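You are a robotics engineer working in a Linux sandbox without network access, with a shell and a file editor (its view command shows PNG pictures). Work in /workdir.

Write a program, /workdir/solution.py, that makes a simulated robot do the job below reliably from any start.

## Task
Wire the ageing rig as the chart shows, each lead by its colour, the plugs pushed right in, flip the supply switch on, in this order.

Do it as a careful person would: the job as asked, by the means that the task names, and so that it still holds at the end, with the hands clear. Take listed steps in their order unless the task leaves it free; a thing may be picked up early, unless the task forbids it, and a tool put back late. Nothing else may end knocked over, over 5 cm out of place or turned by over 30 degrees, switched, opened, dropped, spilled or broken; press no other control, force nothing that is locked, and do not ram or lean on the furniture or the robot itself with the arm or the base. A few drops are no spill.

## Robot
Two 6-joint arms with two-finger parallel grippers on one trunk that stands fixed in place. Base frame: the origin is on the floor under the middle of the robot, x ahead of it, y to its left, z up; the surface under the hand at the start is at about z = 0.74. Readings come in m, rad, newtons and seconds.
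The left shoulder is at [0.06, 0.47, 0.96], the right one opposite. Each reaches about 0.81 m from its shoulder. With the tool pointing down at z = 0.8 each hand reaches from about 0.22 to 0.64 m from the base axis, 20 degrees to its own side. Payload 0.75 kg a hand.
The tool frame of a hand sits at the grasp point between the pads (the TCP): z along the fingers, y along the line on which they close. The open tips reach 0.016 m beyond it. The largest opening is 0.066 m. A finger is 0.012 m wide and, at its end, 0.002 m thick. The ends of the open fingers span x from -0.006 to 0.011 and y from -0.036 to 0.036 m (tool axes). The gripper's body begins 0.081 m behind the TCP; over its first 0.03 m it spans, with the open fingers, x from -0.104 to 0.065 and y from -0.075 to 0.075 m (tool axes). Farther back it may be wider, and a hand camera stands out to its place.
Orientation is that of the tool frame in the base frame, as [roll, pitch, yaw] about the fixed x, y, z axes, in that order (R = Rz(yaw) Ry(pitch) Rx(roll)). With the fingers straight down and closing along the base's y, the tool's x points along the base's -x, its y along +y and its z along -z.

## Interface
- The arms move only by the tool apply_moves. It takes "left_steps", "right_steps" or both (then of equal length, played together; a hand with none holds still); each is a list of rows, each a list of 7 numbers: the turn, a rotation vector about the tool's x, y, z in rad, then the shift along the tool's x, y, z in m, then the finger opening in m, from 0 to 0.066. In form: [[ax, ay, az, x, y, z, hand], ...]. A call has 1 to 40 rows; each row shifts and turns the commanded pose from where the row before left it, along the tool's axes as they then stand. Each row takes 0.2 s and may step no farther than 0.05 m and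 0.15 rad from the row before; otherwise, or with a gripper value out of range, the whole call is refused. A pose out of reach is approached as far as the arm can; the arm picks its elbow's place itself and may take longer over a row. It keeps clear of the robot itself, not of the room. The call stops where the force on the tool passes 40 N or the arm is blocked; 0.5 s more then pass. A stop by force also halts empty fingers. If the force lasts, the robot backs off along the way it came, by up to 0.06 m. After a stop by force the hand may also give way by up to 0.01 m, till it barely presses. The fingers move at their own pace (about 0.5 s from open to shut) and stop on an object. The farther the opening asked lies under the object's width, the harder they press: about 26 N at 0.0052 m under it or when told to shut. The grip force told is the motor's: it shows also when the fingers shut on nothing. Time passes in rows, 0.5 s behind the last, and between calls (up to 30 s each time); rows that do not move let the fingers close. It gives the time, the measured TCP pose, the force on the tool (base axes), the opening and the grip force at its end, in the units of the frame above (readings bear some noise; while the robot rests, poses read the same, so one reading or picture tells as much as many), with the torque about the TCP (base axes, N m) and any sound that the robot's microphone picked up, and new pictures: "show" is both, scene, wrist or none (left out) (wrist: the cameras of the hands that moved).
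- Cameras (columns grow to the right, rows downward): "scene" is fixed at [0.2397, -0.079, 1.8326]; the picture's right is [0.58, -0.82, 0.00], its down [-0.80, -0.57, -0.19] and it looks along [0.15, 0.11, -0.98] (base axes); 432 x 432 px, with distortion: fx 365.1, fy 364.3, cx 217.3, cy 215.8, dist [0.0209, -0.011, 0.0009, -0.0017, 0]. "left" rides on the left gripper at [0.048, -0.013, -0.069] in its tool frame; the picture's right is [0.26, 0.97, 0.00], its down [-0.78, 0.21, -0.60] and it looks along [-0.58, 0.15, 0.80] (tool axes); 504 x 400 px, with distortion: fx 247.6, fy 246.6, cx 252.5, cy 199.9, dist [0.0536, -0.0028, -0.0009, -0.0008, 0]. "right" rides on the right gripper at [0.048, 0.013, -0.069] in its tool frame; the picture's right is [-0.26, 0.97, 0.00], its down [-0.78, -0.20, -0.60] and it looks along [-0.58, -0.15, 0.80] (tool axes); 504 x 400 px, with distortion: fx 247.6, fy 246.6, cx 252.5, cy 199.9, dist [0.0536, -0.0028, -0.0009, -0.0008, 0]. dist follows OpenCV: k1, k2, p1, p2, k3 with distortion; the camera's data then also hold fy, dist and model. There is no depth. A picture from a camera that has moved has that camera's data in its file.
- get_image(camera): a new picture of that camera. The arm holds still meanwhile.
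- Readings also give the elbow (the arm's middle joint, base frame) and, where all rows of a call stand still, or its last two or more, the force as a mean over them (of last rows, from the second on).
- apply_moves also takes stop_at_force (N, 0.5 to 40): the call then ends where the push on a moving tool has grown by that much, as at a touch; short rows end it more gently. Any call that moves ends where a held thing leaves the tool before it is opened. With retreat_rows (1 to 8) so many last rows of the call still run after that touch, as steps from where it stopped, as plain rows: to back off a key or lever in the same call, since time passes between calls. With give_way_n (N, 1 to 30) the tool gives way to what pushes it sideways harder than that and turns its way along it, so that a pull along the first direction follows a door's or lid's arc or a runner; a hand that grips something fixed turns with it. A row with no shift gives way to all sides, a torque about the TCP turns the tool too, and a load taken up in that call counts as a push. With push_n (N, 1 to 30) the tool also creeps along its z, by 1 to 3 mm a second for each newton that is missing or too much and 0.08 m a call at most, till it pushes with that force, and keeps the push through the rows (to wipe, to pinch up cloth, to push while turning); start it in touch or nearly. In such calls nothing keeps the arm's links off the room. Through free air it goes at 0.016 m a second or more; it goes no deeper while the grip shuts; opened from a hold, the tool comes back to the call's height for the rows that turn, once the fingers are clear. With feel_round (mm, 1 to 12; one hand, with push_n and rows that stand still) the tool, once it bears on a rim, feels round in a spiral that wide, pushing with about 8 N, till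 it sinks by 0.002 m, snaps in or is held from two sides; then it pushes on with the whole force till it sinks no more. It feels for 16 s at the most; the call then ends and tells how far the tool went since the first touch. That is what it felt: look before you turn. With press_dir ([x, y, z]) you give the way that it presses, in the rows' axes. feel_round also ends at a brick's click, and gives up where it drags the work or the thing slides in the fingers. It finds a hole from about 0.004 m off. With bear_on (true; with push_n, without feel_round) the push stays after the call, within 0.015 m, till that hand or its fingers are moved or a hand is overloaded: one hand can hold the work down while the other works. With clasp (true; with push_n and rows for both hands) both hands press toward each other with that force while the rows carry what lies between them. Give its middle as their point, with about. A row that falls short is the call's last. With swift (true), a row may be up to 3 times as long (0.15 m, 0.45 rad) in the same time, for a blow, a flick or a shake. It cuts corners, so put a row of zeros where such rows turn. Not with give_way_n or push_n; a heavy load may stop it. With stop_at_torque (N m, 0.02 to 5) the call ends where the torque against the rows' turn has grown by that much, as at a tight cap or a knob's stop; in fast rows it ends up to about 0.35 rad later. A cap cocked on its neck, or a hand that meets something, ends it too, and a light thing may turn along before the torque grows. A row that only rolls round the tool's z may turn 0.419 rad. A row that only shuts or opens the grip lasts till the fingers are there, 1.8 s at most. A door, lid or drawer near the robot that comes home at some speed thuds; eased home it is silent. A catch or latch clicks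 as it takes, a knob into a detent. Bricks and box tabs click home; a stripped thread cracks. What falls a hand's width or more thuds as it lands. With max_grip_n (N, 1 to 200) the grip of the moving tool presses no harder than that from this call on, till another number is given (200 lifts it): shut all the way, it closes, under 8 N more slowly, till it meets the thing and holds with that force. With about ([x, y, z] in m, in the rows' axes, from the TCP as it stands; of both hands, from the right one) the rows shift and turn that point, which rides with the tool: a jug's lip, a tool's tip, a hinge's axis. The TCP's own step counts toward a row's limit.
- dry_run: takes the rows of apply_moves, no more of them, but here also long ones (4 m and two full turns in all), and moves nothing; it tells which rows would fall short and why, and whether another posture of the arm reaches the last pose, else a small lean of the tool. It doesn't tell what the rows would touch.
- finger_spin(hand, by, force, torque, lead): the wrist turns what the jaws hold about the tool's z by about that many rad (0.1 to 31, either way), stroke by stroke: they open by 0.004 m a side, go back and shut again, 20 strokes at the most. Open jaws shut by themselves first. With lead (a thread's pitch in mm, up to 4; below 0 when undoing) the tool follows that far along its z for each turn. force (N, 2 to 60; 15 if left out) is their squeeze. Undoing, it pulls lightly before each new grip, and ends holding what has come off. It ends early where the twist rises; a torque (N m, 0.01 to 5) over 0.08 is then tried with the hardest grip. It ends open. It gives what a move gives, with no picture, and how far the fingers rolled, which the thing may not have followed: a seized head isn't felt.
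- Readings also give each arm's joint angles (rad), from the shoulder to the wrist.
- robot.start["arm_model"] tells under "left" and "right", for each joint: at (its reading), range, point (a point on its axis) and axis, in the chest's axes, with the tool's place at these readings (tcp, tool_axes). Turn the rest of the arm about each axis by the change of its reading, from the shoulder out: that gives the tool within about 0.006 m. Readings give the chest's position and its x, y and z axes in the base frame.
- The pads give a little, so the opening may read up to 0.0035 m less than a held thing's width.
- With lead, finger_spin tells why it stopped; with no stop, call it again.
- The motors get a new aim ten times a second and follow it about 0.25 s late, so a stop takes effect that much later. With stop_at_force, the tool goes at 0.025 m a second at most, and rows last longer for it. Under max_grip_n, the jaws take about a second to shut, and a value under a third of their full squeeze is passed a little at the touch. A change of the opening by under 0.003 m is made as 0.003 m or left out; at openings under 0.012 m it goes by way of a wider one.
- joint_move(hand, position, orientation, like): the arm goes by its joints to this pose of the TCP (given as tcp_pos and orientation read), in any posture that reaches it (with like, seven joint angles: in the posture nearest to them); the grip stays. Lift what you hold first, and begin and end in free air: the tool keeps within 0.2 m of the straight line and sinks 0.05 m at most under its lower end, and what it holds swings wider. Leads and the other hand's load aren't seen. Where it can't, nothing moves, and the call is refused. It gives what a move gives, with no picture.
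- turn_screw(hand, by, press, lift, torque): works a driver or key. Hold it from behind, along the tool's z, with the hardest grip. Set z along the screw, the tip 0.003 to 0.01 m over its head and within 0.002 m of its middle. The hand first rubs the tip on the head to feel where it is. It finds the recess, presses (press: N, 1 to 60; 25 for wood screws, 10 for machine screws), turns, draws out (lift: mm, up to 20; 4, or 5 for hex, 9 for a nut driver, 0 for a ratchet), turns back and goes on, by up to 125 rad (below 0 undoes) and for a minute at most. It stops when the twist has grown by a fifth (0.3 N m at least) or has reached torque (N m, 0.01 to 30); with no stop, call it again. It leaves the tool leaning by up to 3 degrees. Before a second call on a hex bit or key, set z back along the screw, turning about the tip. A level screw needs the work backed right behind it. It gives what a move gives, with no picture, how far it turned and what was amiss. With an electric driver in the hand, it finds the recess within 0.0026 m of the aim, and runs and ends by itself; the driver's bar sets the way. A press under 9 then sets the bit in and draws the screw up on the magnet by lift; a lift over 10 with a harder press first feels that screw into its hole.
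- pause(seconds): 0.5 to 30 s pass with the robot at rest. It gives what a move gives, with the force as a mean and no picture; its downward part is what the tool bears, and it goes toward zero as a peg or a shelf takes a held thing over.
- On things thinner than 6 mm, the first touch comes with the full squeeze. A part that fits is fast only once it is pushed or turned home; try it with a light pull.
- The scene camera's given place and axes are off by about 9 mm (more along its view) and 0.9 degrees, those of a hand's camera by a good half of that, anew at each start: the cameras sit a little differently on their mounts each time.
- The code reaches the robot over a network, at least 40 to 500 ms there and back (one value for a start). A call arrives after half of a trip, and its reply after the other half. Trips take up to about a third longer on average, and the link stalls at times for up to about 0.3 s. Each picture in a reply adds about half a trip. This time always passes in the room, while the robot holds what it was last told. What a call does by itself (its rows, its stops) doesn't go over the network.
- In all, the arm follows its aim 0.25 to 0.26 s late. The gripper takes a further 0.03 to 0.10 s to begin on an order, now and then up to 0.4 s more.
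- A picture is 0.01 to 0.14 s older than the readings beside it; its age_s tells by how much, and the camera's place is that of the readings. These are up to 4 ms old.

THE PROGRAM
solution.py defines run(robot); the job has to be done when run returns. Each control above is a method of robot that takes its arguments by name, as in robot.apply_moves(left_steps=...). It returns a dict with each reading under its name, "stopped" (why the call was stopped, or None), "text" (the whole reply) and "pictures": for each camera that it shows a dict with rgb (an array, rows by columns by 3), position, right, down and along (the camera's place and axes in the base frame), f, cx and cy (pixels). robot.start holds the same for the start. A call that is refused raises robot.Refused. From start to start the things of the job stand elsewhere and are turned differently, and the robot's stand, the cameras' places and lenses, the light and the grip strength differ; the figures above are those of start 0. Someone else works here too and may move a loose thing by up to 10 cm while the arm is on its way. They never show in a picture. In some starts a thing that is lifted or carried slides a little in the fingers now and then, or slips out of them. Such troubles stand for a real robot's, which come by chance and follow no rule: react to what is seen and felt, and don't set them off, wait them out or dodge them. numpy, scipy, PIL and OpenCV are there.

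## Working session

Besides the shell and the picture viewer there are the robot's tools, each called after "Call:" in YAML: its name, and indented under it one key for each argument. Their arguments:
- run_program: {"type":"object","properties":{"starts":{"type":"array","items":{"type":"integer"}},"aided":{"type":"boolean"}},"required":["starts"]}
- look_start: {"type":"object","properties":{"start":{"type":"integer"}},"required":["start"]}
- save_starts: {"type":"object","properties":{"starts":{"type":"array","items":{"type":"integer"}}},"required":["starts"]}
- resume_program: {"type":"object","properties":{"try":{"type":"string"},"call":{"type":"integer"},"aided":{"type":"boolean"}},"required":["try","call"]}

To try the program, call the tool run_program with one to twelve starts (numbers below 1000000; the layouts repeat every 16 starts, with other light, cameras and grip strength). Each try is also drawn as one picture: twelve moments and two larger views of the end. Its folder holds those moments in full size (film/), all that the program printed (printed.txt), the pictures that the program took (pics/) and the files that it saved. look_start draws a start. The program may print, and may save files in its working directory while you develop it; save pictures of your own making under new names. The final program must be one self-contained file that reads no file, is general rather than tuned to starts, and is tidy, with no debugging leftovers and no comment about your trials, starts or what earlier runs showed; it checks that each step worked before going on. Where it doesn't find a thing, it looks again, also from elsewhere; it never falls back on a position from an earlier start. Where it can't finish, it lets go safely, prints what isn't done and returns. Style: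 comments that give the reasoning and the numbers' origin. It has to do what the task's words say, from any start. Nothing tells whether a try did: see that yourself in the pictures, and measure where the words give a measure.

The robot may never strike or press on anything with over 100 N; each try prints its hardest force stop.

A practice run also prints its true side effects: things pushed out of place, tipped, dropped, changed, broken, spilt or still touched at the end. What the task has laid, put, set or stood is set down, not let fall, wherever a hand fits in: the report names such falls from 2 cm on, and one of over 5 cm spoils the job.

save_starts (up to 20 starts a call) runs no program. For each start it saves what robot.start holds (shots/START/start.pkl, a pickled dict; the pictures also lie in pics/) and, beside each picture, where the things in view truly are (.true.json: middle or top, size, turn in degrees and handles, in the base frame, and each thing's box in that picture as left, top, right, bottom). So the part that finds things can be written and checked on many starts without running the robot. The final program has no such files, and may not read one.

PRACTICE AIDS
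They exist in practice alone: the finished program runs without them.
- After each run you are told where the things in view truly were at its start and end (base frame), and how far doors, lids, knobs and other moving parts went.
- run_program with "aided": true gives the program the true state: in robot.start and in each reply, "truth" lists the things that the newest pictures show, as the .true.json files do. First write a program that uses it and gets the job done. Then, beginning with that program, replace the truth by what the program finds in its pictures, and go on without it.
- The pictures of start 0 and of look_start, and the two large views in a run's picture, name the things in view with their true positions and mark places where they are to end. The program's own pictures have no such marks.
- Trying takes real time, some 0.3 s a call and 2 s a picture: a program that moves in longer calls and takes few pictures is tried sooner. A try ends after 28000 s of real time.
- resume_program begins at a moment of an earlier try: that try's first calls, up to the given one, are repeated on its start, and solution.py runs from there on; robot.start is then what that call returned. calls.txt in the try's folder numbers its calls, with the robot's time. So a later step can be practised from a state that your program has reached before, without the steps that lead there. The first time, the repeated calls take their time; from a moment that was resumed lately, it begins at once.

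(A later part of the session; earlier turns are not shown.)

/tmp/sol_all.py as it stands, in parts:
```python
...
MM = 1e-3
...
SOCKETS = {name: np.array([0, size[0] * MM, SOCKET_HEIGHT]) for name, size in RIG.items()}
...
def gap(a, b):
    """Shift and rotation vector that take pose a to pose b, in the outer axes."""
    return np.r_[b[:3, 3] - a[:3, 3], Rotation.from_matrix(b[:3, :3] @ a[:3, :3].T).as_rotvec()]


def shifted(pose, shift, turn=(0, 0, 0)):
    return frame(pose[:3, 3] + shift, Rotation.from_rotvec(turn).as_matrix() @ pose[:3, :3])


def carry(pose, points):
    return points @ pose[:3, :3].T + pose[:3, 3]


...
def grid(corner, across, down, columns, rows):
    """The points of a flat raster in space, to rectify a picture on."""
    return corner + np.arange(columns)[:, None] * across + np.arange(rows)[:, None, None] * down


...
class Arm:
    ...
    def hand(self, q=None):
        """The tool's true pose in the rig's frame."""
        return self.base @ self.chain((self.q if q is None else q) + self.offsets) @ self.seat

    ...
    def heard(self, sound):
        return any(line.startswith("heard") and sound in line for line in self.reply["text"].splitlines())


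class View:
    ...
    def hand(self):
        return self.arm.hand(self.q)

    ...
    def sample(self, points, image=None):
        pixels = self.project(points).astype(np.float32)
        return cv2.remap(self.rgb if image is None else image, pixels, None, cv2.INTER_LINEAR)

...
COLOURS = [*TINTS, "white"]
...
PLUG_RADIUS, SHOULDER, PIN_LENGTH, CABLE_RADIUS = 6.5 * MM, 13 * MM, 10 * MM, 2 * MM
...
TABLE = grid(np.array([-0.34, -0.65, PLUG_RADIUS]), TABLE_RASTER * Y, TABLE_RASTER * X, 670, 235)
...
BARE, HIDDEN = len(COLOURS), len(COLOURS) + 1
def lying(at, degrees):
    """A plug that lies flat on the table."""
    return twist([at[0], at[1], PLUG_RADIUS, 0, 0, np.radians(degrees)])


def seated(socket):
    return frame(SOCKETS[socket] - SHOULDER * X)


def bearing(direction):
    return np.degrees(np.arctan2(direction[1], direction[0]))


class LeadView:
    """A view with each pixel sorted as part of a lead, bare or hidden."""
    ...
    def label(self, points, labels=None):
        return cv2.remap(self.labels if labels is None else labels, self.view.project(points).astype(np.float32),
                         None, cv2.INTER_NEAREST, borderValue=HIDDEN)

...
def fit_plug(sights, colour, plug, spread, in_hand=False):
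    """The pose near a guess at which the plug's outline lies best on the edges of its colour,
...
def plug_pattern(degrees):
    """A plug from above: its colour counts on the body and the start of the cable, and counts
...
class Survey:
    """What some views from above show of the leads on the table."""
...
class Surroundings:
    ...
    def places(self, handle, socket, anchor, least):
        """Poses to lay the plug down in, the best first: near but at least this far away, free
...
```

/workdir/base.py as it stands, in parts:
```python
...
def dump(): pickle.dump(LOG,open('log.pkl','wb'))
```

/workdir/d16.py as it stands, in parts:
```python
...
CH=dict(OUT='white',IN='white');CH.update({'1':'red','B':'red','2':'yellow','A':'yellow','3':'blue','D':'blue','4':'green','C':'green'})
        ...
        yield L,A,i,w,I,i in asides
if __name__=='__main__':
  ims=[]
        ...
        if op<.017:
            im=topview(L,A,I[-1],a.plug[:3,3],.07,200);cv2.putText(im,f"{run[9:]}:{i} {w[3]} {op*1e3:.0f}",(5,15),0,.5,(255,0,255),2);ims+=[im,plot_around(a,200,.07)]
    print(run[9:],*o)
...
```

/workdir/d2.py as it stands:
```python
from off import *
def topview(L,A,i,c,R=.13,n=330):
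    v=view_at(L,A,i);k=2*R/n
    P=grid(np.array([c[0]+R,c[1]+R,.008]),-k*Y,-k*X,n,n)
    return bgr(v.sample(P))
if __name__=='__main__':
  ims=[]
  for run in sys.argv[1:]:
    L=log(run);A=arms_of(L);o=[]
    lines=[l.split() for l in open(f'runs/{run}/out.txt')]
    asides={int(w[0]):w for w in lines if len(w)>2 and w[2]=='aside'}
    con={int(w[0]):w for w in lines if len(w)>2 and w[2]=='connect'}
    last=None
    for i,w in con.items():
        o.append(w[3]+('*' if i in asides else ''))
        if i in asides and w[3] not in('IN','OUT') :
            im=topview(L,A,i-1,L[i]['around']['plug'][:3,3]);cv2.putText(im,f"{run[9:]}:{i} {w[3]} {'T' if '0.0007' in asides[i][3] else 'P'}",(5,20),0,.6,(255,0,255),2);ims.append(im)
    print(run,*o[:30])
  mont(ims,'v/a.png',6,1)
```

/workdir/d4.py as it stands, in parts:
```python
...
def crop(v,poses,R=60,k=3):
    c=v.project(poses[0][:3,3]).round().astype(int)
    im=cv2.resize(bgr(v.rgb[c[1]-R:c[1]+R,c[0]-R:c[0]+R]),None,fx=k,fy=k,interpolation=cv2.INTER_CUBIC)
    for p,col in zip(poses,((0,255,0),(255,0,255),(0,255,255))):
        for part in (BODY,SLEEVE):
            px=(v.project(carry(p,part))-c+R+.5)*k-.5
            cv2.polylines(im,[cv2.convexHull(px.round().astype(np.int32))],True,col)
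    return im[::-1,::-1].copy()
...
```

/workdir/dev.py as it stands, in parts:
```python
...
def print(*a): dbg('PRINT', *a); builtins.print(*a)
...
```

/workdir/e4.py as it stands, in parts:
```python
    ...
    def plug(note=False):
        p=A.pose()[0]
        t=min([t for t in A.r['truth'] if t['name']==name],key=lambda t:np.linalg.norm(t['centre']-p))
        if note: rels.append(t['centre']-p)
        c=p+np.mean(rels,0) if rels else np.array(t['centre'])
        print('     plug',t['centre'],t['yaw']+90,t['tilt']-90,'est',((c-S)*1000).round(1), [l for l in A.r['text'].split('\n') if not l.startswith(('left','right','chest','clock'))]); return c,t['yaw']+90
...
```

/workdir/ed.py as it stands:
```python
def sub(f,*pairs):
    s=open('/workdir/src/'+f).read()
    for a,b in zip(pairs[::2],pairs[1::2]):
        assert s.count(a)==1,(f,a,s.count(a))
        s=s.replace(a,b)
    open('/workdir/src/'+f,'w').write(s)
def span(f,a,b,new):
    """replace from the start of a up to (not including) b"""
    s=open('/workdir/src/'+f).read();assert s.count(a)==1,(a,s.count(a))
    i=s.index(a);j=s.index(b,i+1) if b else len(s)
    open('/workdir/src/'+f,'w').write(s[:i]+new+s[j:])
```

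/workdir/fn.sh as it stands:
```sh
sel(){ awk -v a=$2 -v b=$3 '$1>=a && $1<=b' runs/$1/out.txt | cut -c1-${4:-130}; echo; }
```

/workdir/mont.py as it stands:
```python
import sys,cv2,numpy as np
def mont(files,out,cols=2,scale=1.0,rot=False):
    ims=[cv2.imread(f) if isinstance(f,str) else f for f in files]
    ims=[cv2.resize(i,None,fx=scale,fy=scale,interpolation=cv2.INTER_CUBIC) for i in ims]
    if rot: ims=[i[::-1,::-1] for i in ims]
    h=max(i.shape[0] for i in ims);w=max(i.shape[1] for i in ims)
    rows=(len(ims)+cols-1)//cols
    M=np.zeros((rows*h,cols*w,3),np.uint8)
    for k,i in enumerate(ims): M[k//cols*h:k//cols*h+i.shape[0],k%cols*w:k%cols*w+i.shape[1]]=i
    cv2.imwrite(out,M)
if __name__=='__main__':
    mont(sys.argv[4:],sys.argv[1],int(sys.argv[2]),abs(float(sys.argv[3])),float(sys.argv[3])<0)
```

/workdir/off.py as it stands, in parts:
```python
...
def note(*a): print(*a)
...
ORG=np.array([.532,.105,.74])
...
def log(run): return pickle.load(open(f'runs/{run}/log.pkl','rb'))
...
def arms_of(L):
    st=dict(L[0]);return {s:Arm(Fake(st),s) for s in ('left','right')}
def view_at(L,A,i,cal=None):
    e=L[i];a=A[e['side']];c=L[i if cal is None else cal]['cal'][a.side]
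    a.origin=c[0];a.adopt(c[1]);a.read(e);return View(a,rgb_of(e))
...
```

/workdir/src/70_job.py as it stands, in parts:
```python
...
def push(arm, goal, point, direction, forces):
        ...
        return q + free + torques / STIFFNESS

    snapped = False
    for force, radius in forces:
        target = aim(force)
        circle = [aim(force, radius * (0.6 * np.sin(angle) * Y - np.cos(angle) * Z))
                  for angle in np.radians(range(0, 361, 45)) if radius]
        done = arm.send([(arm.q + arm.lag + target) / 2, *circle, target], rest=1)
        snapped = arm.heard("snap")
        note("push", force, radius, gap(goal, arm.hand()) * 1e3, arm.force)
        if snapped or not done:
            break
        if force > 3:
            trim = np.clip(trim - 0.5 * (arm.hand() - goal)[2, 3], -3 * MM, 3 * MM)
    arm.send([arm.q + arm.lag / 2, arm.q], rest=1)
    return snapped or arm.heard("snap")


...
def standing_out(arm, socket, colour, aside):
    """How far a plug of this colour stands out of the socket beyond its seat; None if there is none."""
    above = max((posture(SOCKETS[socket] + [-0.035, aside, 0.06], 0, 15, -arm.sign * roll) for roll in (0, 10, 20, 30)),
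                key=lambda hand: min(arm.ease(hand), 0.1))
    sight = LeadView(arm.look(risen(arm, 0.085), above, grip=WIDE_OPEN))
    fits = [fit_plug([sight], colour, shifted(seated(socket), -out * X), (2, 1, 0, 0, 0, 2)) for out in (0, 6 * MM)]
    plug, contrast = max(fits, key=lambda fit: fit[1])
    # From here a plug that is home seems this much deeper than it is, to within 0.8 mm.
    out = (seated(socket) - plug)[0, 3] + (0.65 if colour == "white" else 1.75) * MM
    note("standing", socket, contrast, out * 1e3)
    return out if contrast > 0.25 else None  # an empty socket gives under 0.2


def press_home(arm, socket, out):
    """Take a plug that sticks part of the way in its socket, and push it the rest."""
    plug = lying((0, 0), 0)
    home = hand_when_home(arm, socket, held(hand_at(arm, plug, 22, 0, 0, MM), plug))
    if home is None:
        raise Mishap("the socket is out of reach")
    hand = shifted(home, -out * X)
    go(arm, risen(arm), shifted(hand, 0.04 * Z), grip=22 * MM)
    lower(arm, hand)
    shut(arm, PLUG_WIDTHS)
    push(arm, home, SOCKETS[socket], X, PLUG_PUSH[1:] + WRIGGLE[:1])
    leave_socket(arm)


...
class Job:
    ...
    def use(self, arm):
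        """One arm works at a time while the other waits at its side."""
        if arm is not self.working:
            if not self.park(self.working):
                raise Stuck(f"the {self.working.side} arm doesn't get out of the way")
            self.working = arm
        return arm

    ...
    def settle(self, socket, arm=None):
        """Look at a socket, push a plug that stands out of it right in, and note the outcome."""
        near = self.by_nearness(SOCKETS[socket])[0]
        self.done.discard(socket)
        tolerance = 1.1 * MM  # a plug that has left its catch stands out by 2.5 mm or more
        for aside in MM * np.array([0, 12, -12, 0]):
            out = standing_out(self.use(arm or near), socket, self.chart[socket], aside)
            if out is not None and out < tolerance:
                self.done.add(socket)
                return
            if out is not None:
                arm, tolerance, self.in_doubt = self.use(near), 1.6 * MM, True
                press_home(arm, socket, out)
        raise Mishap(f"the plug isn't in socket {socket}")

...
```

View /workdir/v/a.png

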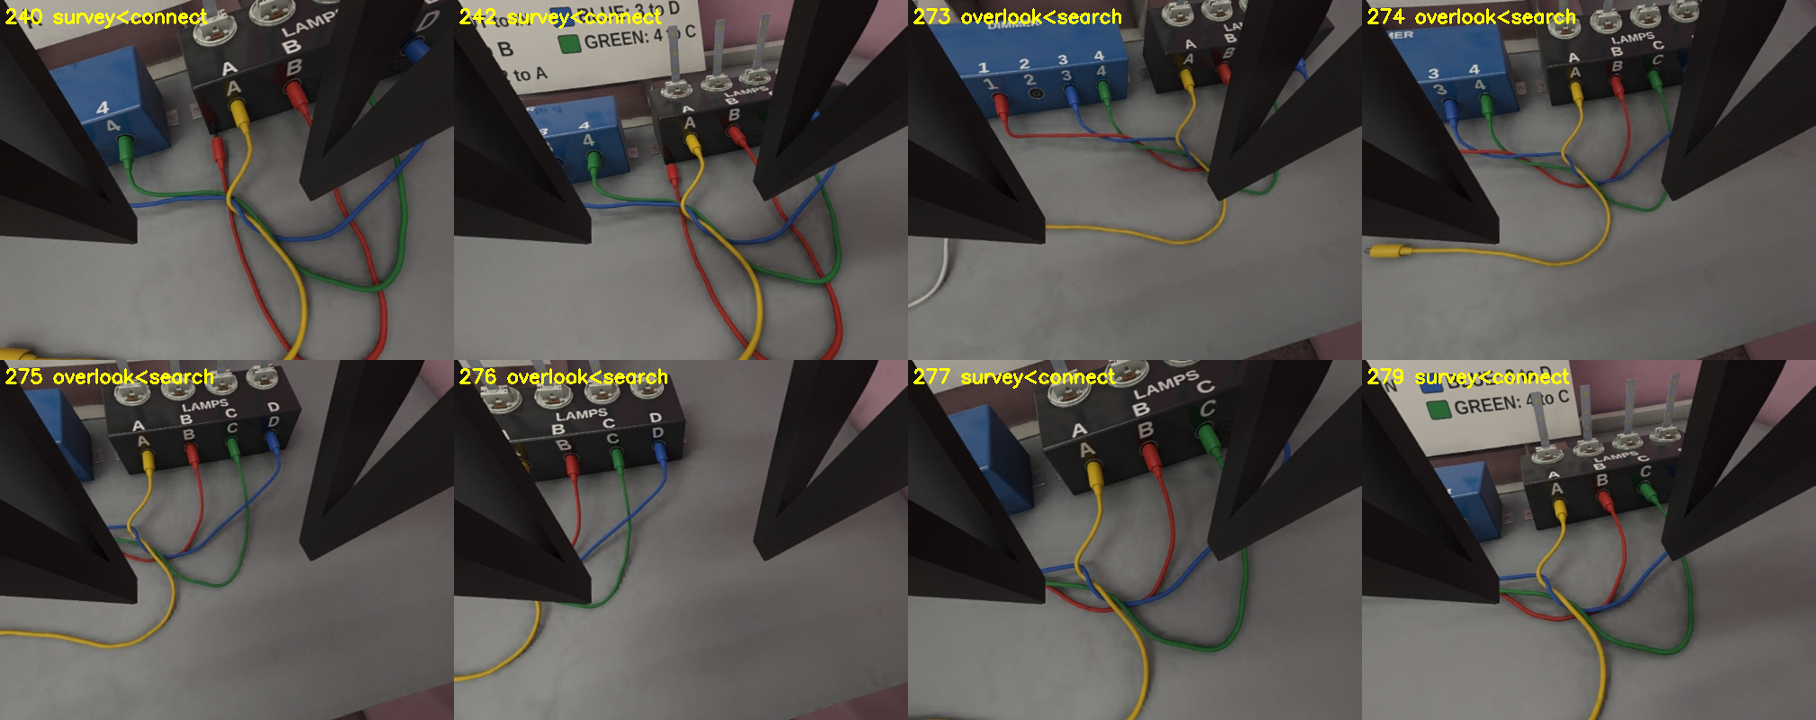

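```bash
cd /workdir; . ./fn.sh; sel 011_start34 183 189 110; sel 011_start34 330 346 110; sel 011_start39 206 214 110; grep "snap\|pop\|standing" runs/011_start39/out.txt | awk '$1>460' | cut -c1-60 | tr '\n' '|'
```

```text
183 t356 push 6 0 [-5.2  0.5 -0.4 -2.1  0.2  2.3] [-20.4 -15.1   4. ]
184 t357 push 10 0 [-3.8  0.3 -0.4 -4.9  5.8  0.5] [-26.2 -17.    4.6]
185   !! 358.6 None ['heard: snap']
185 t359 push 15 0 [ 0.4 -0.7 -0.  -3.  -3.5  0.2] [-20.4  -7.9  -0.4]
189 t365 standing 1 0.5586 0.4815
189 t365 order 2 D 4 B

330 t631 standing 1 0.5352 2.0447
337 t641 push 6 0 [-2.8 -0.3 -2.2 -0.1  6.  -5. ] [-17.   10.7  -0.4]
338 t642 push 10 0 [-2.8 -0.7 -2.3  3.6  6.5 -1.8] [-20.   10.4  -1.3]
339 t644 push 15 0 [-2.5 -1.  -2.1  2.7  4.3 -5. ] [-20.9   6.8  -1.4]
340 t645 push 19 0 [-2.4 -1.2 -2.2  2.7  4.4 -3.1] [-22.    4.6  -1.5]
341 t647 push 22 0 [-2.4 -1.4 -2.   2.7  4.3 -5.1] [-29.   10.6  -2.1]
342 t650 push 18 0.002 [-2.4 -1.3 -2.1  3.7  3.5 -3.7] [-11.5  -7.8  -1.2]
346 t656 standing 1 0.5683 -0.0085

206 t418 push 3 0 [-8.7  0.7 -0.2 -1.3  1.5  9.4] [-16.7 -13.6   5.7]
207 t419 push 6 0 [-6.5 -0.2 -0.2 -1.  -1.6  8.8] [-13.1  -9.    2.2]
208 t420 push 10 0 [-4.8 -0.2 -0.5  2.1 -5.2 13.1] [-20.5 -10.8   3.7]
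209 t422 push 15 0 [-3.3 -0.1 -0.6  3.2 -0.4  9. ] [-28.4 -13.6   3.1]
210   !! 423.0 None ['heard: snap']
210 t423 push 19 0 [ 0.7 -0.4 -0.4  9.3 -3.7  6.1] [-27.8 -13.    0.3]
214 t428 standing 1 0.5767 0.7944
214 t428 order 3 4 B C D A 2 IN

463   !! 852.4 stopped in row 5 (left hand): the force on th|470 t863 standing OUT 0.5172 0.092|471 t866 standing 1 0.5747 -0.0482|472 t867 standing 2 0.5205 -0.039|474 t874 standing 3 0.013 9.6356|475 t876 standing 3 0.0232 11.188|476 t878 standing 3 0.023 10.8825|477 t880 standing 3 0.0208 11.0362|478 t882 standing 4 0.5586 0.0572|479 t884 standing A 0.4608 -0.2847|480 t886 standing B 0.4774 0.3681|481 t888 standing C 0.4845 -0.132|482 t890 standing D 0.4773 1.2621|497 t912 standing D 0.4943 -0.0036|498 t914 standing D 0.483 -0.034|499 t916 standing C 0.4849 -0.1798|500 t918 standing B 0.4716 0.7064|501 t920 standing A 0.4604 -0.3902|502 t922 standing 4 0.5523 -0.0425|504 t928 standing 2 0.5043 -0.2223|505 t930 standing 1 0.5738 0.0476|506 t933 standing OUT 0.5038 -0.0318|551 PRINT white lead to IN: the plug didn't snap in|588   !! 1074.2 None ['heard: snap', 'stops so far: 2, the h|592 t1080 standing IN 0.541 -0.709|616   !! 1119.4 None ['heard: snap', 'stops so far: 2, the h|620 t1125 standing 3 0.3958 -0.2198|621 t1129 standing D 0.491 -0.0761|622 t1131 standing C 0.4971 0.3876|623 t1133 standing B 0.4722 2.0749|639 t1155 standing B 0.4619 -0.2478|640 t1157 standing A 0.4577 -0.295|641 t1160 standing 4 0.5692 -0.1085|642 t1162 standing 3 0.396 -0.0044|644 t1168 standing 2 0.4999 -0.3087|645 t1170 standing 1 0.5476 0.3109|646 t1172 standing IN 0.5471 -0.5608|647 t1175 standing OUT 0.5231 -0.2047|648 t1176 standing OUT 0.5209 -0.1763|649 t1179 standing IN 0.5554 -0.2722|650 t1181 standing 1 0.5545 0.1797|651 t1183 standing 2 0.5189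 -0.0262|653 t1189 standing 3 0.3953 -0.1163|654 t1191 standing 4 0.5581 -0.024|655 t1193 standing A 0.4592 -0.0928|656 t1195 standing B 0.491 0.041|657 t1197 standing C 0.4862 -0.0851|658 t1199 standing D 0.489 -0.2928|
```

```bash
cd /workdir; cat > mk_sv.py <<'E'
from off import *
# all surveys / overlooks with truth -> label maps
out=[]
for run in sys.argv[2:]:
    L=log(run);A=arms_of(L);i=0;groups=[]
    for k,g in itertools.groupby(range(len(L)),key=lambda i:(L[i]['tag'].split('<')[0],L[i]['side'])):
        g=[i for i in g if L[i]['pictures']]
        if k[0]=='survey' and len(g)%3==0: groups+=[('s',g[j:j+3]) for j in range(0,len(g),3)]
        if k[0]=='overlook': n=3 if k[1]=='left' else 4;groups+=[('o',g[j:j+n]) for j in range(0,len(g),n)]
    if len(groups)>36: groups=groups[:24]+groups[24::6]
    for kind,g in groups:
        T={}
        for i in g:
            for t in L[i].get('truth',[]):
                if t['name'].endswith('plug'): T[t['name'].split()[0],tuple(np.round(np.array(t['centre'])/.02))]=(t['name'].split()[0],t['centre']-ORG,t['yaw']+90)
        done=set()
        for l in open(f'runs/{run}/out.txt'):
            w=l.split()
            if len(w)>4 and w[2]=='standing' and int(w[0])<g[0]: (done.add if float(w[4])>.25 else done.discard)(w[3])
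        sv=Survey([view_at(L,A,i) for i in g],done)
        out.append((run,kind,g,done,cv2.imencode('.png',np.vstack(sv.maps))[1],list(T.values())))
pickle.dump(out,open(sys.argv[1],'wb'));print(len(out))
E
export OMP_NUM_THREADS=1; time (python mk_sv.py sv1.pkl $(cd runs; ls -d 011* 009_start{7,8,4}) & python mk_sv.py sv2.pkl $(cd runs; ls -d 010*); wait)
```

```text
298
427
real	1m40.548s
user	2m34.814s
sys	0m2.557s
```

```bash
cd /workdir; cat > d19.py <<'E'
from d4 import *
from d16 import CH
D=[]
for run in sys.argv[1:]:
    L=log(run);A=arms_of(L)
    for l in open(f'runs/{run}/out.txt'):
        w=l.split()
        if len(w)>4 and w[2]=='standing' and float(w[4])>.25:
            i=int(w[0]);so=w[3]
            ts=[t for t in L[i].get('truth',[]) if t['name'].endswith('plug') and norm(t['centre']-ORG-seated(so)[:3,3])<.015]
            if ts:
                v=copy.deepcopy(view_at(L,A,i));v.arm.robot=v.arm.reply=None;v.rgb=v.rgb.astype(np.uint8)
                D.append((run,i,so,v,(ts[0]['centre']-ORG-SOCKETS[so])*1e3+[15,0,0],ts[0]['yaw']+90,ts[0]['tilt']-90,float(w[5])))
pickle.dump(D,open('stand.pkl','wb'))
for so in SOCKETS:
  for side in ('left','right'):
    R=np.array([(-d[4][0],d[7]) for d in D if d[2]==so and d[3].arm.side==side])
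    if len(R): print(so,side,*[f"| {o:.0f}: n{len(r)} {r.mean():.2f}±{r.std():.2f} [{r.min():.1f},{r.max():.1f}]" for o in sorted(set(R[:,0].round())) for r in [R[R[:,0].round()==o,1]]])
E
python d19.py $(cd runs; ls -d 010* 011*)
```

```text
OUT left | 0: n44 -0.25±0.29 [-1.1,0.4] | 1: n6 0.36±0.35 [-0.3,0.7] | 2: n2 0.84±0.05 [0.8,0.9]
IN left | 0: n40 -0.23±0.24 [-0.7,0.3] | 1: n8 -0.33±0.52 [-0.9,0.6] | 2: n2 0.76±0.08 [0.7,0.8]
1 left | 0: n10 0.05±0.16 [-0.2,0.3] | 1: n17 0.27±0.50 [-0.2,2.0] | 2: n3 1.18±1.33 [0.2,3.1]
1 right | 0: n3 0.12±0.12 [-0.0,0.3] | 1: n20 0.37±0.31 [-0.3,1.1] | 5: n1 6.28±0.00 [6.3,6.3]
2 left | 0: n22 0.11±0.44 [-0.7,1.3] | 1: n22 0.42±1.01 [-0.4,2.9]
2 right | 0: n5 -0.28±0.41 [-0.9,0.3]
3 left | 0: n1 -0.05±0.00 [-0.0,-0.0]
3 right | 0: n35 0.04±0.31 [-0.8,0.7] | 1: n15 0.28±0.79 [-0.2,3.1]
4 right | 0: n44 -0.00±0.25 [-0.6,0.5] | 1: n8 -0.01±0.11 [-0.2,0.2]
A right | 0: n45 -0.01±0.43 [-0.5,2.1] | 1: n6 -0.06±0.16 [-0.4,0.1] | 4: n1 4.49±0.00 [4.5,4.5]
B right | 0: n39 0.03±0.21 [-0.4,0.8] | 1: n13 0.35±0.19 [0.0,0.7] | 2: n1 2.07±0.00 [2.1,2.1]
C right | 0: n41 -0.07±0.22 [-0.4,0.5] | 1: n12 0.45±0.33 [-0.0,1.2]
D right | 0: n36 -0.05±0.23 [-0.4,0.5] | 1: n16 0.08±0.31 [-0.5,0.7] | 2: n1 1.26±0.00 [1.3,1.3] | 4: n1 3.17±0.00 [3.2,3.2]
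```

```bash
cd /workdir; cat > d20.py <<'E'
from d4 import *
from d16 import CH
D=pickle.load(open('stand.pkl','rb'))
print(Counter(d[6] for d in D))
ims=[]
for d in D:
    o=-d[4][0]
    if (o>1.5 and o<2.5) or (o<1.5 and d[7]>.9):
        print(d[0][1:3],d[0][9:],d[1],d[2],d[4].round(),d[5],d[6],d[7])
        v=d[3];v.rgb=v.rgb.astype(np.float32)
        im=crop(v,[shifted(seated(d[2]),1.75*MM*X)],36,4);cv2.putText(im,f'{d[2]} t{o:.0f} c{d[7]:.1f}',(5,20),0,.6,(0,255,255),2);ims.append(im)
mont(ims,'v/a.png',7,1)
E
python d20.py
```

```text
Counter({0: 192, 1: 149, 2: 71, -1: 59, -2: 24, 3: 15, -3: 10})
10 20 576 1 [-2. -1.  0.] 2.0 -1 3.0618
10 22 459 C [-1.  0.  0.] -2.0 1 1.2233
10 22 489 3 [-1.  0. -1.] 2.0 3 3.0942
10 24 419 1 [-1. -2.  0.] 6.0 0 1.1194
11 33 112 OUT [-2.  0.  0.] 0.0 1 0.7946
11 33 347 OUT [-2.  0.  0.] 0.0 1 0.8954
11 34 330 1 [-1. -1.  0.] 3.0 0 2.0447
11 39 482 D [-2.  2.  0.] -5.0 0 1.2621
11 39 623 B [-2.  1.  0.] -3.0 1 2.0749
11 39 645 1 [-2.  0.  0.] 2.0 1 0.3109
11 39 650 1 [-2.  0.  0.] 2.0 1 0.1797
11 40 351 2 [-1.  0.  0.] -1.0 1 2.8272
11 40 367 2 [-1. -1. -1.] 1.0 3 2.8558
11 40 383 2 [-1.  0. -1.] -2.0 2 2.9469
11 40 406 2 [-0.  0.  0.] 0.0 0 1.2958
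11 45 264 A [-0.  0. -1.] 1.0 3 2.143
11 47 55 IN [-2.  0.  0.] 0.0 1 0.8414
11 47 283 IN [-2.  0.  0.] 0.0 1 0.6781
```

View /workdir/v/a.png

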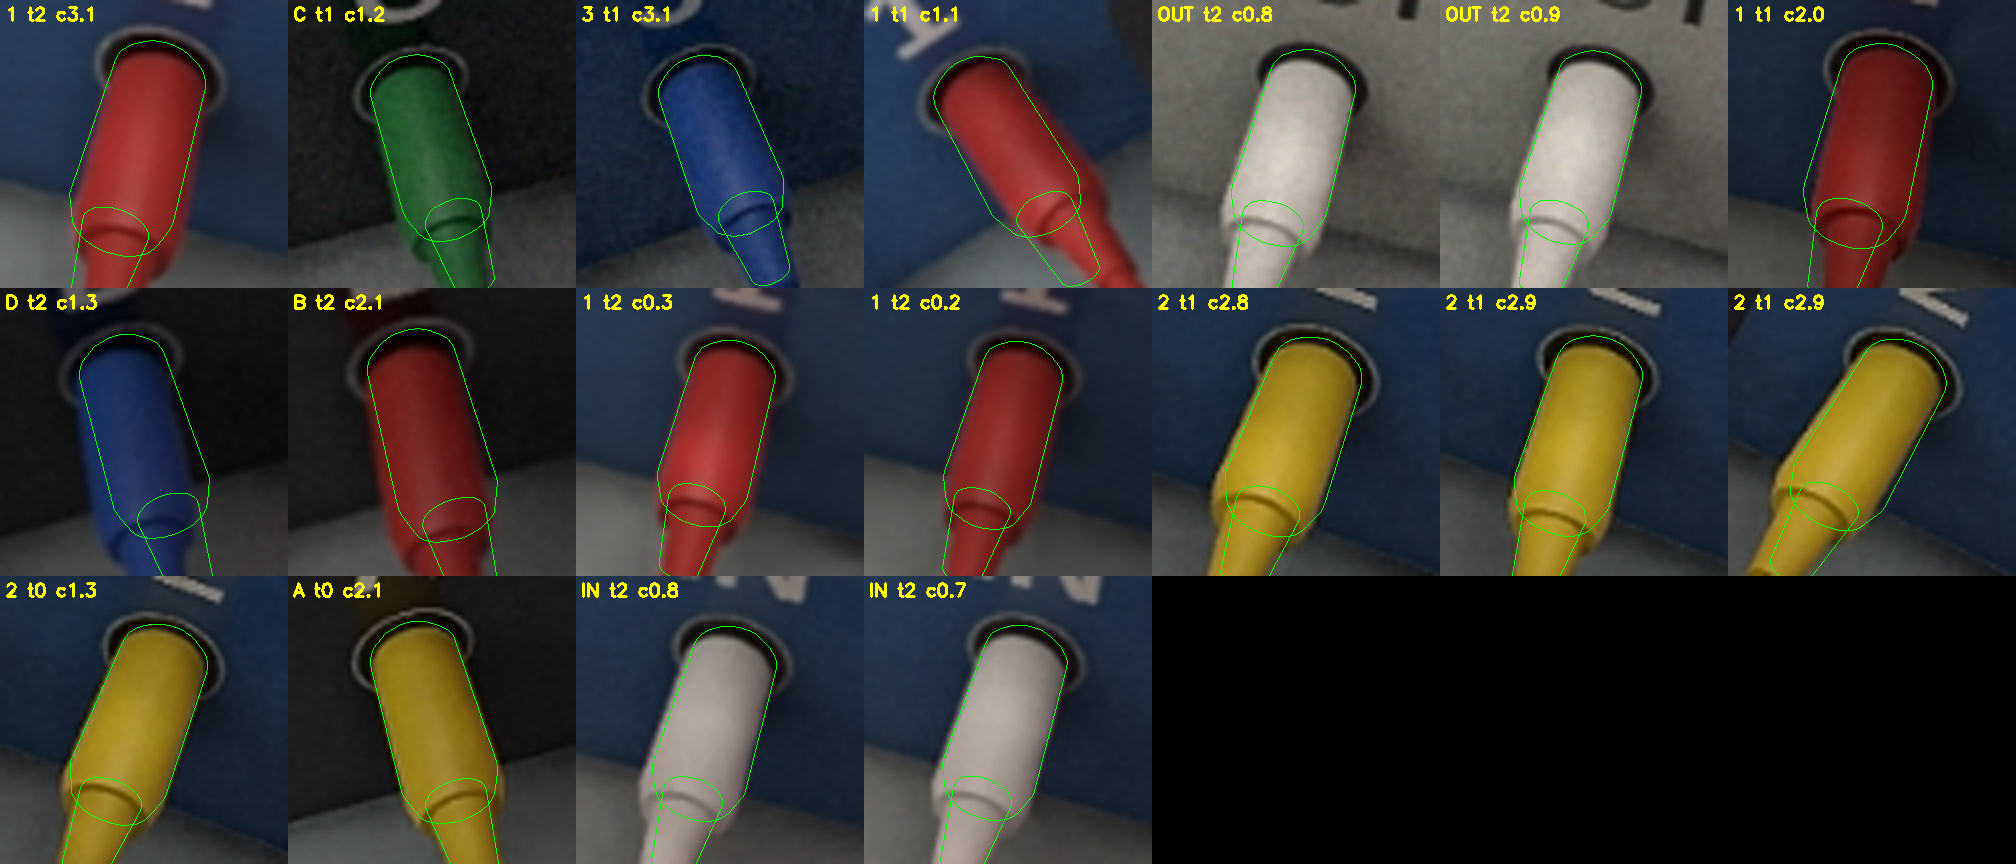

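```bash
cd /workdir; cat > d21.py <<'E'
from d4 import *
from d16 import CH
D=pickle.load(open('stand.pkl','rb'))
R=[]
for d in D:
    v=d[3];v.rgb=v.rgb.astype(np.float32);so=d[2]
    c=d[7]*MM
    P=grid(SOCKETS[so]+[-c-4.5*MM,-1.5*MM,5.2*MM],.1*MM*X,.5*MM*Y,75,7)
    prof=v.sample(P).max(axis=2).mean(axis=0)
    drop=np.maximum(prof[:-8]-prof[8:],0)**4
    edge=-(P[0,4:-4,0]@drop/drop.sum())*1e3
    R.append((so,v.arm.side,round(-d[4][0]),edge,d[7],d[0][9:],d[1]))
for so in SOCKETS:
  for side in ('left','right'):
    Q=np.array([r[2:4] for r in R if r[0]==so and r[1]==side])
    if len(Q): print(so,side,*[f"| {o:.0f}: n{len(r)} {r.mean():.2f}±{r.std():.2f} [{r.min():.1f},{r.max():.1f}]" for o in sorted(set(Q[:,0])) for r in [Q[Q[:,0]==o,1]]])
print([(r[5],r[6],r[0],r[2],round(float(r[3]),1),round(r[4],1)) for r in R if r[2]>1 or r[4]>.9 or r[3]>1.5])
E
python d21.py
```

```text
OUT left | 0: n44 -0.79±0.31 [-1.7,-0.3] | 1: n6 0.07±0.41 [-0.7,0.5] | 2: n2 0.75±0.03 [0.7,0.8]
IN left | 0: n40 -0.71±0.30 [-1.3,-0.0] | 1: n8 -0.75±0.51 [-1.3,0.2] | 2: n2 0.63±0.01 [0.6,0.6]
1 left | 0: n10 -0.72±0.19 [-1.0,-0.4] | 1: n17 -0.27±0.28 [-0.6,0.7] | 2: n3 0.41±0.31 [0.1,0.8]
1 right | 0: n3 -0.64±0.13 [-0.8,-0.5] | 1: n20 -0.23±0.36 [-0.7,0.8] | 5: n1 4.90±0.00 [4.9,4.9]
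2 left | 0: n22 -0.49±0.34 [-1.3,0.1] | 1: n22 -0.15±0.38 [-0.7,0.6]
2 right | 0: n5 -0.76±0.37 [-1.2,-0.1]
3 left | 0: n1 -0.77±0.00 [-0.8,-0.8]
3 right | 0: n35 -0.68±0.33 [-1.6,-0.1] | 1: n15 -0.50±0.42 [-0.9,0.7]
4 right | 0: n44 -0.58±0.28 [-1.1,0.0] | 1: n8 -0.50±0.19 [-0.8,-0.2]
A right | 0: n45 -0.73±0.31 [-1.3,0.2] | 1: n6 -0.53±0.26 [-0.9,-0.2] | 4: n1 2.38±0.00 [2.4,2.4]
B right | 0: n39 -0.66±0.25 [-1.1,0.0] | 1: n13 0.04±0.28 [-0.4,0.7] | 2: n1 1.47±0.00 [1.5,1.5]
C right | 0: n41 -0.73±0.26 [-1.3,-0.1] | 1: n12 -0.03±0.41 [-0.8,0.9]
D right | 0: n36 -0.69±0.29 [-1.2,-0.1] | 1: n16 -0.52±0.38 [-1.3,0.0] | 2: n1 1.07±0.00 [1.1,1.1] | 4: n1 2.15±0.00 [2.1,2.1]
[('20', 576, '1', 2, 0.8, 3.1), ('22', 459, 'C', 1, 0.9, 1.2), ('22', 489, '3', 1, 0.7, 3.1), ('24', 419, '1', 1, 0.8, 1.1), ('31', 529, 'D', 4, 2.1, 3.2), ('33', 112, 'OUT', 2, 0.7, 0.8), ('33', 347, 'OUT', 2, 0.8, 0.9), ('34', 330, '1', 1, -0.3, 2.0), ('39', 482, 'D', 2, 1.1, 1.3), ('39', 623, 'B', 2, 1.5, 2.1), ('39', 645, '1', 2, 0.3, 0.3), ('39', 650, '1', 2, 0.1, 0.2), ('40', 351, '2', 1, 0.4, 2.8), ('40', 367, '2', 1, 0.6, 2.9), ('40', 383, '2', 1, 0.5, 2.9), ('40', 406, '2', 0, -0.4, 1.3), ('42', 340, 'A', 4, 2.4, 4.5), ('45', 264, 'A', 0, -0.2, 2.1), ('45', 348, '1', 5, 4.9, 6.3), ('47', 55, 'IN', 2, 0.6, 0.8), ('47', 283, 'IN', 2, 0.6, 0.7)]
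```

```bash
cd /workdir; python - <<'E'
from ed import *
span('70_job.py','    # From here a plug that is home seems','def press_home','''    note("standing", socket, contrast, (seated(socket) - plug)[0, 3] * 1e3)
    if contrast < 0.25:  # an empty socket gives under 0.2
        return None
    # The rear end sways with the cable, so measure where the nose's top ends against the black socket.
    nose = SOCKETS[socket] + min(plug[0, 3] + SHOULDER - 1.5 * MM, 0) * X + 5.2 * MM * Z
    strip = grid(nose - MM * (3 * X + 1.5 * Y), 0.1 * MM * X, 0.5 * MM * Y, 60, 7)
    brightness = sight.view.sample(strip).max(axis=2).mean(axis=0)
    drops = np.maximum(brightness[:-8] - brightness[8:], 0.01) ** 4
    out = 0.7 * MM - np.average(strip[0, 4:-4, 0], weights=drops)  # zero when home, to within 0.3 mm
    note("nose", socket, out * 1e3)
    return out


''')
sub('70_job.py','tolerance = 1.1 * MM  # a plug that has left its catch stands out by 2.5 mm or more','tolerance = MM  # the catch takes about 1.5 mm before the seat','self.use(near), 1.6 * MM, True','self.use(near), 1.4 * MM, True',
'''        snapped = arm.heard("snap")
        note("push", force, radius, gap(goal, arm.hand()) * 1e3, arm.force)
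        if snapped or not done:
            break
''','''        snapped |= arm.heard("snap")
        note("push", force, radius, gap(goal, arm.hand()) * 1e3, arm.force)
        if not done or snapped and force >= 15:  # under less, a plug stops short of its seat after the snap
            break
''')
E
cat > d22.py <<'E'
from off import *
S=pickle.load(open('sv1.pkl','rb'))+pickle.load(open('sv2.pkl','rb'))
PAT=np.array([plug_pattern(d) for d in range(-180,180,10)])
def plugs(maps,colour,w):
    own=(maps==COLOURS.index(colour)).sum(axis=0);bare=(maps==BARE).sum(axis=0);other=(maps<BARE).sum(axis=0)-own
    share=((own+0.1)/(own+bare+w*other+0.2)).astype(np.float32)
    thick=cv2.erode(share,cv2.getStructuringElement(cv2.MORPH_ELLIPSE,(7,7)))>0.3
    thick&=cv2.blur((own>0)*1.0,(13,13))>0.2
    windows=np.lib.stride_tricks.sliding_window_view(np.pad(share,20),(41,41))[thick]
    scores=np.tensordot(windows,PAT,([1,2],[1,2]));places,found=TABLE[thick],[]
    while scores.max(initial=0)>0.35:
        place,turn=np.unravel_index(scores.argmax(),scores.shape)
        found.append((lying(places[place],turn*10-180),scores.max()))
        scores[(abs(carry(inv(found[-1][0]),places))<[0.032,0.009,1]).all(axis=1)]=0
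    return found
if __name__=='__main__':
  R=[]
  for run,kind,g,done,m,T in S:
    maps=cv2.imdecode(m,0).reshape(-1,*TABLE.shape[:2])
    for col in COLOURS:
        for p,s in plugs(maps,col,0):
            d=min([norm(t[1]-p[:3,3]) for t in T if t[0]==col],default=1)
            R.append((run,kind,g,col,p,s,d))
  pickle.dump(R,open('cand.pkl','wb'))
  for kind in 'so':
    for real in (1,0):
        print(kind,real,np.histogram([r[5] for r in R if r[1]==kind and (r[6]<.015)==real],np.arange(.35,1.01,.05))[0])
E
time python d22.py
```

```text
s 1 [ 51  36  55  71  97  96  83  78  95 129 282 754   0]
s 0 [981 632 465 282 143 115  41  16  14   7   1   0   0]
o 1 [  2   4   1   4   2   5   4   4   5  75  90 126   0]
o 0 [27  8  1  3  4  0  0  0  0  0  0  0  0]
real	0m17.101s
user	0m32.657s
sys	0m0.390s
```

```bash
cd /workdir; cat > d23.py <<'E'
from off import *
from d16 import CH
from d22 import plugs
S=pickle.load(open(sys.argv[1],'rb'));R=[];last=None
for run,kind,g,done,m,T in S:
    if run!=last: L=log(run);A=arms_of(L);last=run
    maps=cv2.imdecode(m,0).reshape(-1,*TABLE.shape[:2]);sights=None
    for col in COLOURS:
        if all(s in done for s in CH if CH[s]==col): continue
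        alt=plugs(maps,col,.5)
        for p,s in plugs(maps,col,0):
            if s<.45 or s>.88 and len(R)%4: continue
            sights=sights or [LeadView(view_at(L,A,i)) for i in g]
            f,c=fit_plug(sights,col,p,(2,2,0,0,0,8))
            t=min([t for t in T if t[0]==col],key=lambda t:norm(t[1]-p[:3,3]),default=(0,np.ones(3),0))
            pts=carry(f,grid(MM*np.array([-10,-4,0.]),2*MM*X,2*MM*Y,11,5));lab=np.array([x.label(pts).ravel() for x in sights])
            s2=max([b for a,b in alt if norm(gap(a,p)[:3])<.012],default=.3)
            R.append((run,kind,g,col,f,s,s2,c,norm(t[1]-f[:3,3]),t[1][2],(t[2]-bearing(f[:3,0])+180)%360-180,(lab==COLOURS.index(col)).mean(1),(lab==BARE).mean(1),(lab==HIDDEN).mean(1)))
pickle.dump(R,open(sys.argv[2],'wb'));print(len(R))
E
export OMP_NUM_THREADS=1; time (python d23.py sv1.pkl c1.pkl & python d23.py sv2.pkl c2.pkl; wait)
cat > d24.py <<'E'
from off import *
R=pickle.load(open('c1.pkl','rb'))+pickle.load(open('c2.pkl','rb'))
im=np.full((700,1500,3),255,np.uint8)
for r in R:
    real=r[8]<.012 and r[9]<.025;good=real and abs(r[10])<20 and r[8]<.005
    col=(0,160,0) if good else (255,100,0) if real else (0,0,255)
    vis=(1-r[13]).sum()
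    for ox,x in ((0,r[5]),(500,r[6]),(1000,.3+vis/5)):
        cv2.circle(im,(int(ox+(x-.3)*700),int(690-r[7]*950)),4 if r[1]=='o' else 2,col,1 if r[1]=='o' else -1)
for y in np.arange(0,.71,.1): cv2.putText(im,'%.1f'%y,(0,int(690-y*950)),0,.4,0);cv2.line(im,(25,int(690-y*950)),(1500,int(690-y*950)),(200,200,200))
for x in np.arange(.4,1,.1):
    for ox in (0,500): cv2.putText(im,'%.1f'%x,(int(ox+(x-.3)*700),699),0,.4,0)
cv2.imwrite('v/a.png',im)
E
python d24.py
```

```text
735
1111
real	6m9.924s
user	9m57.263s
sys	0m1.575s
```

View /workdir/v/a.png

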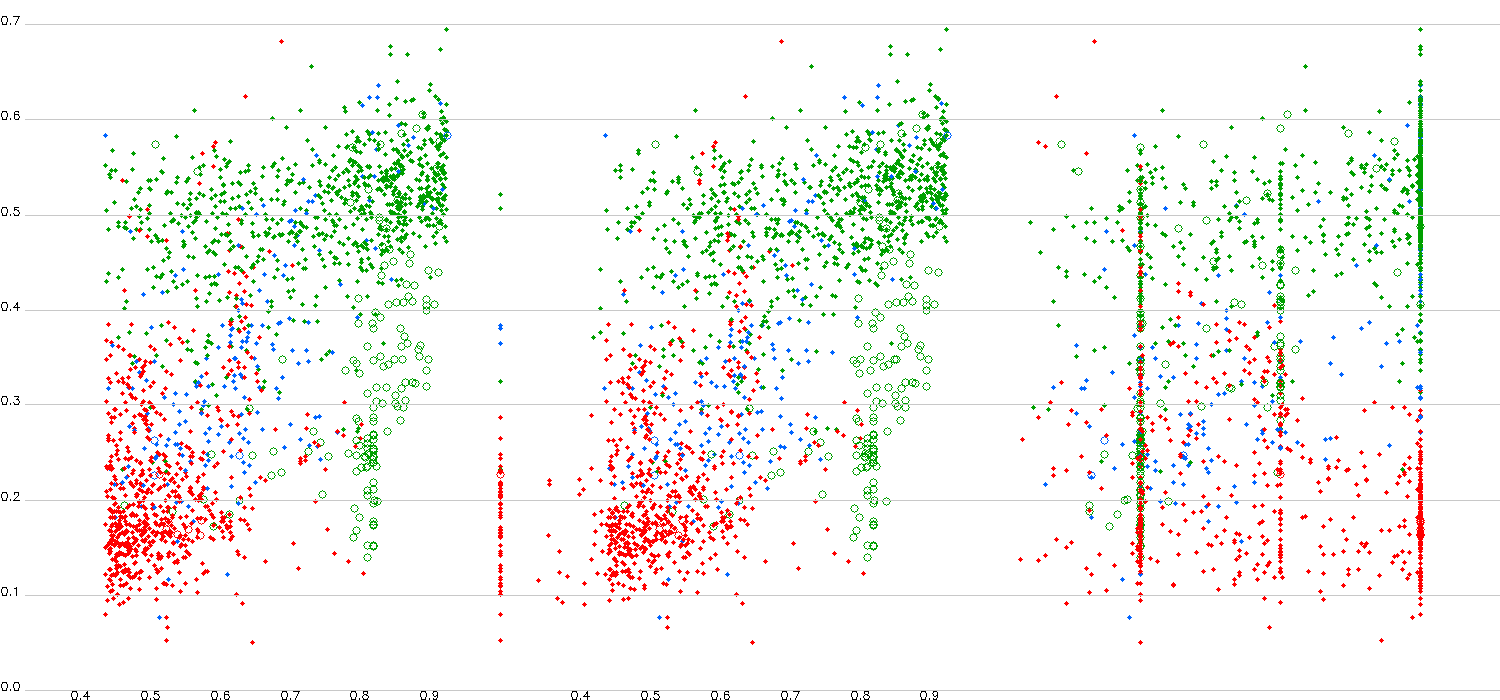

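```bash
cd /workdir; cat > d25.py <<'E'
from d2 import *
from d16 import CH
ims=[]
for run in sys.argv[1:]:
    L=log(run);A=arms_of(L)
    for l in open(f'runs/{run}/out.txt'):
        w=l.split()
        if len(w)>2 and w[2]=='connect':
            i=int(w[0]);p=L[i]['around']['plug']
            t=min((t for k in (i,i-1) for t in L[k]['truth'] if t['name']==CH[w[3]]+' plug'),key=lambda t:norm(t['centre']-ORG-p[:3,3]),default=None)
            e=(t['centre']-ORG-p[:3,3])*1e3;dy=(t['yaw']+90-bearing(p[:3,0])+180)%360-180
            if norm(e)>4 or abs(dy)>12 or float(w[-3])<.4:
                print(run[1:3],run[9:],i,w[3],e.round(),round(dy),t['tilt'],w[-3:])
                im=topview(L,A,i-1,p[:3,3],.06,240);cv2.putText(im,f"{run[9:]}:{i} {w[3]}",(5,15),0,.5,(255,0,255),2);ims.append(im)
mont(ims[:24],'v/a.png',8,1)
E
python d25.py $(cd runs; ls -d 011* 010*) | head -40; . ./fn.sh; sel 011_start39 55 130 170 | grep -v "down\|order"
```

```text
10 16 631 3 [-3. -1.  2.] 0 83 ['0.3977', '-0.0011', '18']
10 20 235 2 [-3. -1.  3.] -3 79 ['0.4406', '0.0068', '18']
10 20 238 2 [-4. -1.  3.] -3 79 ['0.4317', '0.024', '18']
10 20 444 2 [-2. -1.  1.] -1 90 ['0.3365', '-0.0026', '0']
10 20 448 2 [-2. -1.  1.] -1 90 ['0.3933', '0.005', '17']
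10 22 435 1 [-2. -0.  1.] 179 90 ['0.5999', '0.024', '18']
10 23 58 IN [  99. -211.   31.] 15 88 ['0.1814', '0.0027', '0']
10 23 61 IN [  99. -211.   31.] 14 88 ['0.1873', '0.0018', '0']
10 23 64 IN [ 101. -212.   31.] 10 88 ['0.1813', '0.0013', '0']
10 23 67 IN [ 101. -211.   31.] 11 88 ['0.1843', '0.0019', '0']
10 25 251 A [-4. -1.  2.] -2 81 ['0.4501', '0.006', '18']
10 26 454 D [-3. -0.  1.] 179 91 ['0.5683', '0.024', '14']
10 26 484 2 [-2. -1.  1.] -179 94 ['0.5019', '0.0112', '5']
10 26 499 2 [-2. -1.  1.] 179 88 ['0.5044', '0.0114', '16']
10 26 514 2 [-2. -0.  1.] -180 90 ['0.5345', '0.0092', '16']
10 26 529 2 [-2. -0. -0.] -179 90 ['0.5214', '0.0109', '17']
10 26 544 2 [-2. -0. -0.] 180 90 ['0.5361', '0.0115', '18']
10 26 560 2 [-1. -0.  1.] -179 90 ['0.4917', '0.0119', '18']
10 26 575 2 [-2. -1.  1.] -180 90 ['0.4992', '0.0089', '18']
10 26 589 2 [-2. -1.  1.] -179 90 ['0.5078', '0.0095', '18']
10 26 604 2 [-2. -0.  1.] -179 90 ['0.5009', '0.0089', '18']
10 26 635 1 [-3. -1.  2.] 176 85 ['0.5469', '0.0125', '4']
10 26 653 1 [-2. -1.  1.] 179 88 ['0.5929', '0.0116', '6']
10 26 672 1 [-3.  0.  1.] 178 86 ['0.522', '0.0136', '7']
10 26 684 2 [-2. -0.  1.] -180 90 ['0.5151', '0.0116', '9']
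10 26 699 2 [-2. -1.  1.] -180 90 ['0.5295', '0.0103', '7']
10 26 715 2 [-2. -0.  1.] 180 90 ['0.5', '0.0086', '15']
10 26 730 2 [-2. -0.  1.] -179 90 ['0.504', '0.0094', '18']
10 26 745 2 [-2. -1. -0.] -180 90 ['0.4916', '0.008', '16']
10 26 760 1 [-2. -0.  1.] -180 90 ['0.5821', '0.0119', '5']
10 26 775 1 [-2. -0.  1.] -180 90 ['0.5831', '0.0099', '8']
10 26 790 1 [-3. -0.  1.] -179 90 ['0.5779', '0.0109', '9']
10 26 808 1 [-1. -0.  1.] -179 90 ['0.5962', '0.0093', '9']
10 26 823 1 [-2. -1.  1.] -179 90 ['0.5461', '0.0117', '12']
10 26 838 1 [-2. -0.  1.] 172 94 ['0.5526', '0.0108', '14']
10 26 853 1 [-3.  0.  1.] 164 95 ['0.5419', '0.0101', '14']
10 26 870 1 [-2.  0.  2.] 154 97 ['0.541', '0.0121', '13']
10 26 886 2 [-2. -0.  1.] -180 90 ['0.5297', '0.0098', '18']
10 26 902 2 [-2. -0.  1.] -180 90 ['0.4988', '0.0077', '18']
10 26 917 2 [-2.  0.  1.] 180 90 ['0.5095', '0.0086', '16']
57 t111 standing OUT 0.5026 -0.2776
60 t118 connect IN left [-0.105  0.326  0.007] -91.8261 0.2134 0.018 0
61 t124 take 0.1332 [-0.8 -1.3  0.   0.   0.  32.1]
61 PRINT white lead to IN: the plug is no longer where it was
64 t133 connect IN left [-0.125  0.348  0.007] 169.953 0.1706 0.0199 0
65 t140 take 0.1326 [-3.1 -4.5  0.   0.   0.  29.3]
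65 PRINT white lead to IN: the plug is no longer where it was
68 t152 connect IN left [-0.116  0.346  0.007] -9.9563 0.1734 0.0184 1
69 t154 take 0.0901 [ 1.2  0.9  0.   0.   0.  15.3]
69 PRINT white lead to IN: the plug is no longer where it was
72 t161 connect IN left [-0.107  0.323  0.007] -102.463 0.2121 0.024 0
73 t167 take 0.1121 [ 0.1 -1.3  0.   0.   0.  23.4]
73 PRINT white lead to IN: the plug is no longer where it was
77 t180 connect A right [-0.084 -0.067  0.007] -39.194 0.4797 0.024 10
77 t180 aside (0.0095, 0.0135) 0.024 [0. 0. 0. 0. 0. 0.] [-0.085 -0.095  0.007] -30.0
78 t189 take 0.5444 [-0.1 -0.9  0.   0.   0.   0. ]
92 t210 connect A right [-0.09  -0.088  0.007] -52.26 0.4887 0.024 13
92 t210 aside (0.0095, 0.0135) 0.024 [0. 0. 0. 0. 0. 0.] [-0.07  -0.11   0.007] -30.0
93 t216 take 0.5386 [-0.1 -0.9  0.   0.   0.  -5.2]
107 t237 connect A right [-0.077 -0.101  0.007] -54.6796 0.4678 0.024 13
107 t237 aside (0.0095, 0.0135) 0.024 [0. 0. 0. 0. 0. 0.] [-0.115 -0.095  0.007] -30.0
108 t246 take 0.5399 [-0.1 -0.9  0.   0.   0.  -7.7]
122 t267 connect A right [-0.115 -0.09   0.007] -57.1533 0.4722 0.024 15
122 t267 aside (0.0095, 0.0135) 0.024 [0. 0. 0. 0. 0. 0.] [-0.07  -0.11   0.007] -30.0
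123 t274 take 0.5384 [-0.2 -1.2  0.   0.   0.  -5. ]
129   !! 282.8 stopped in row 5 (right hand): the held thing left the tool; the commanded pose is now the measured one ['stopped in row 5 (right hand): the held thing lef
129 PRINT yellow lead to A: a move fell short (stopped in row 5 (right hand): the held thing left the tool; the commanded pose is now the measured one)
```

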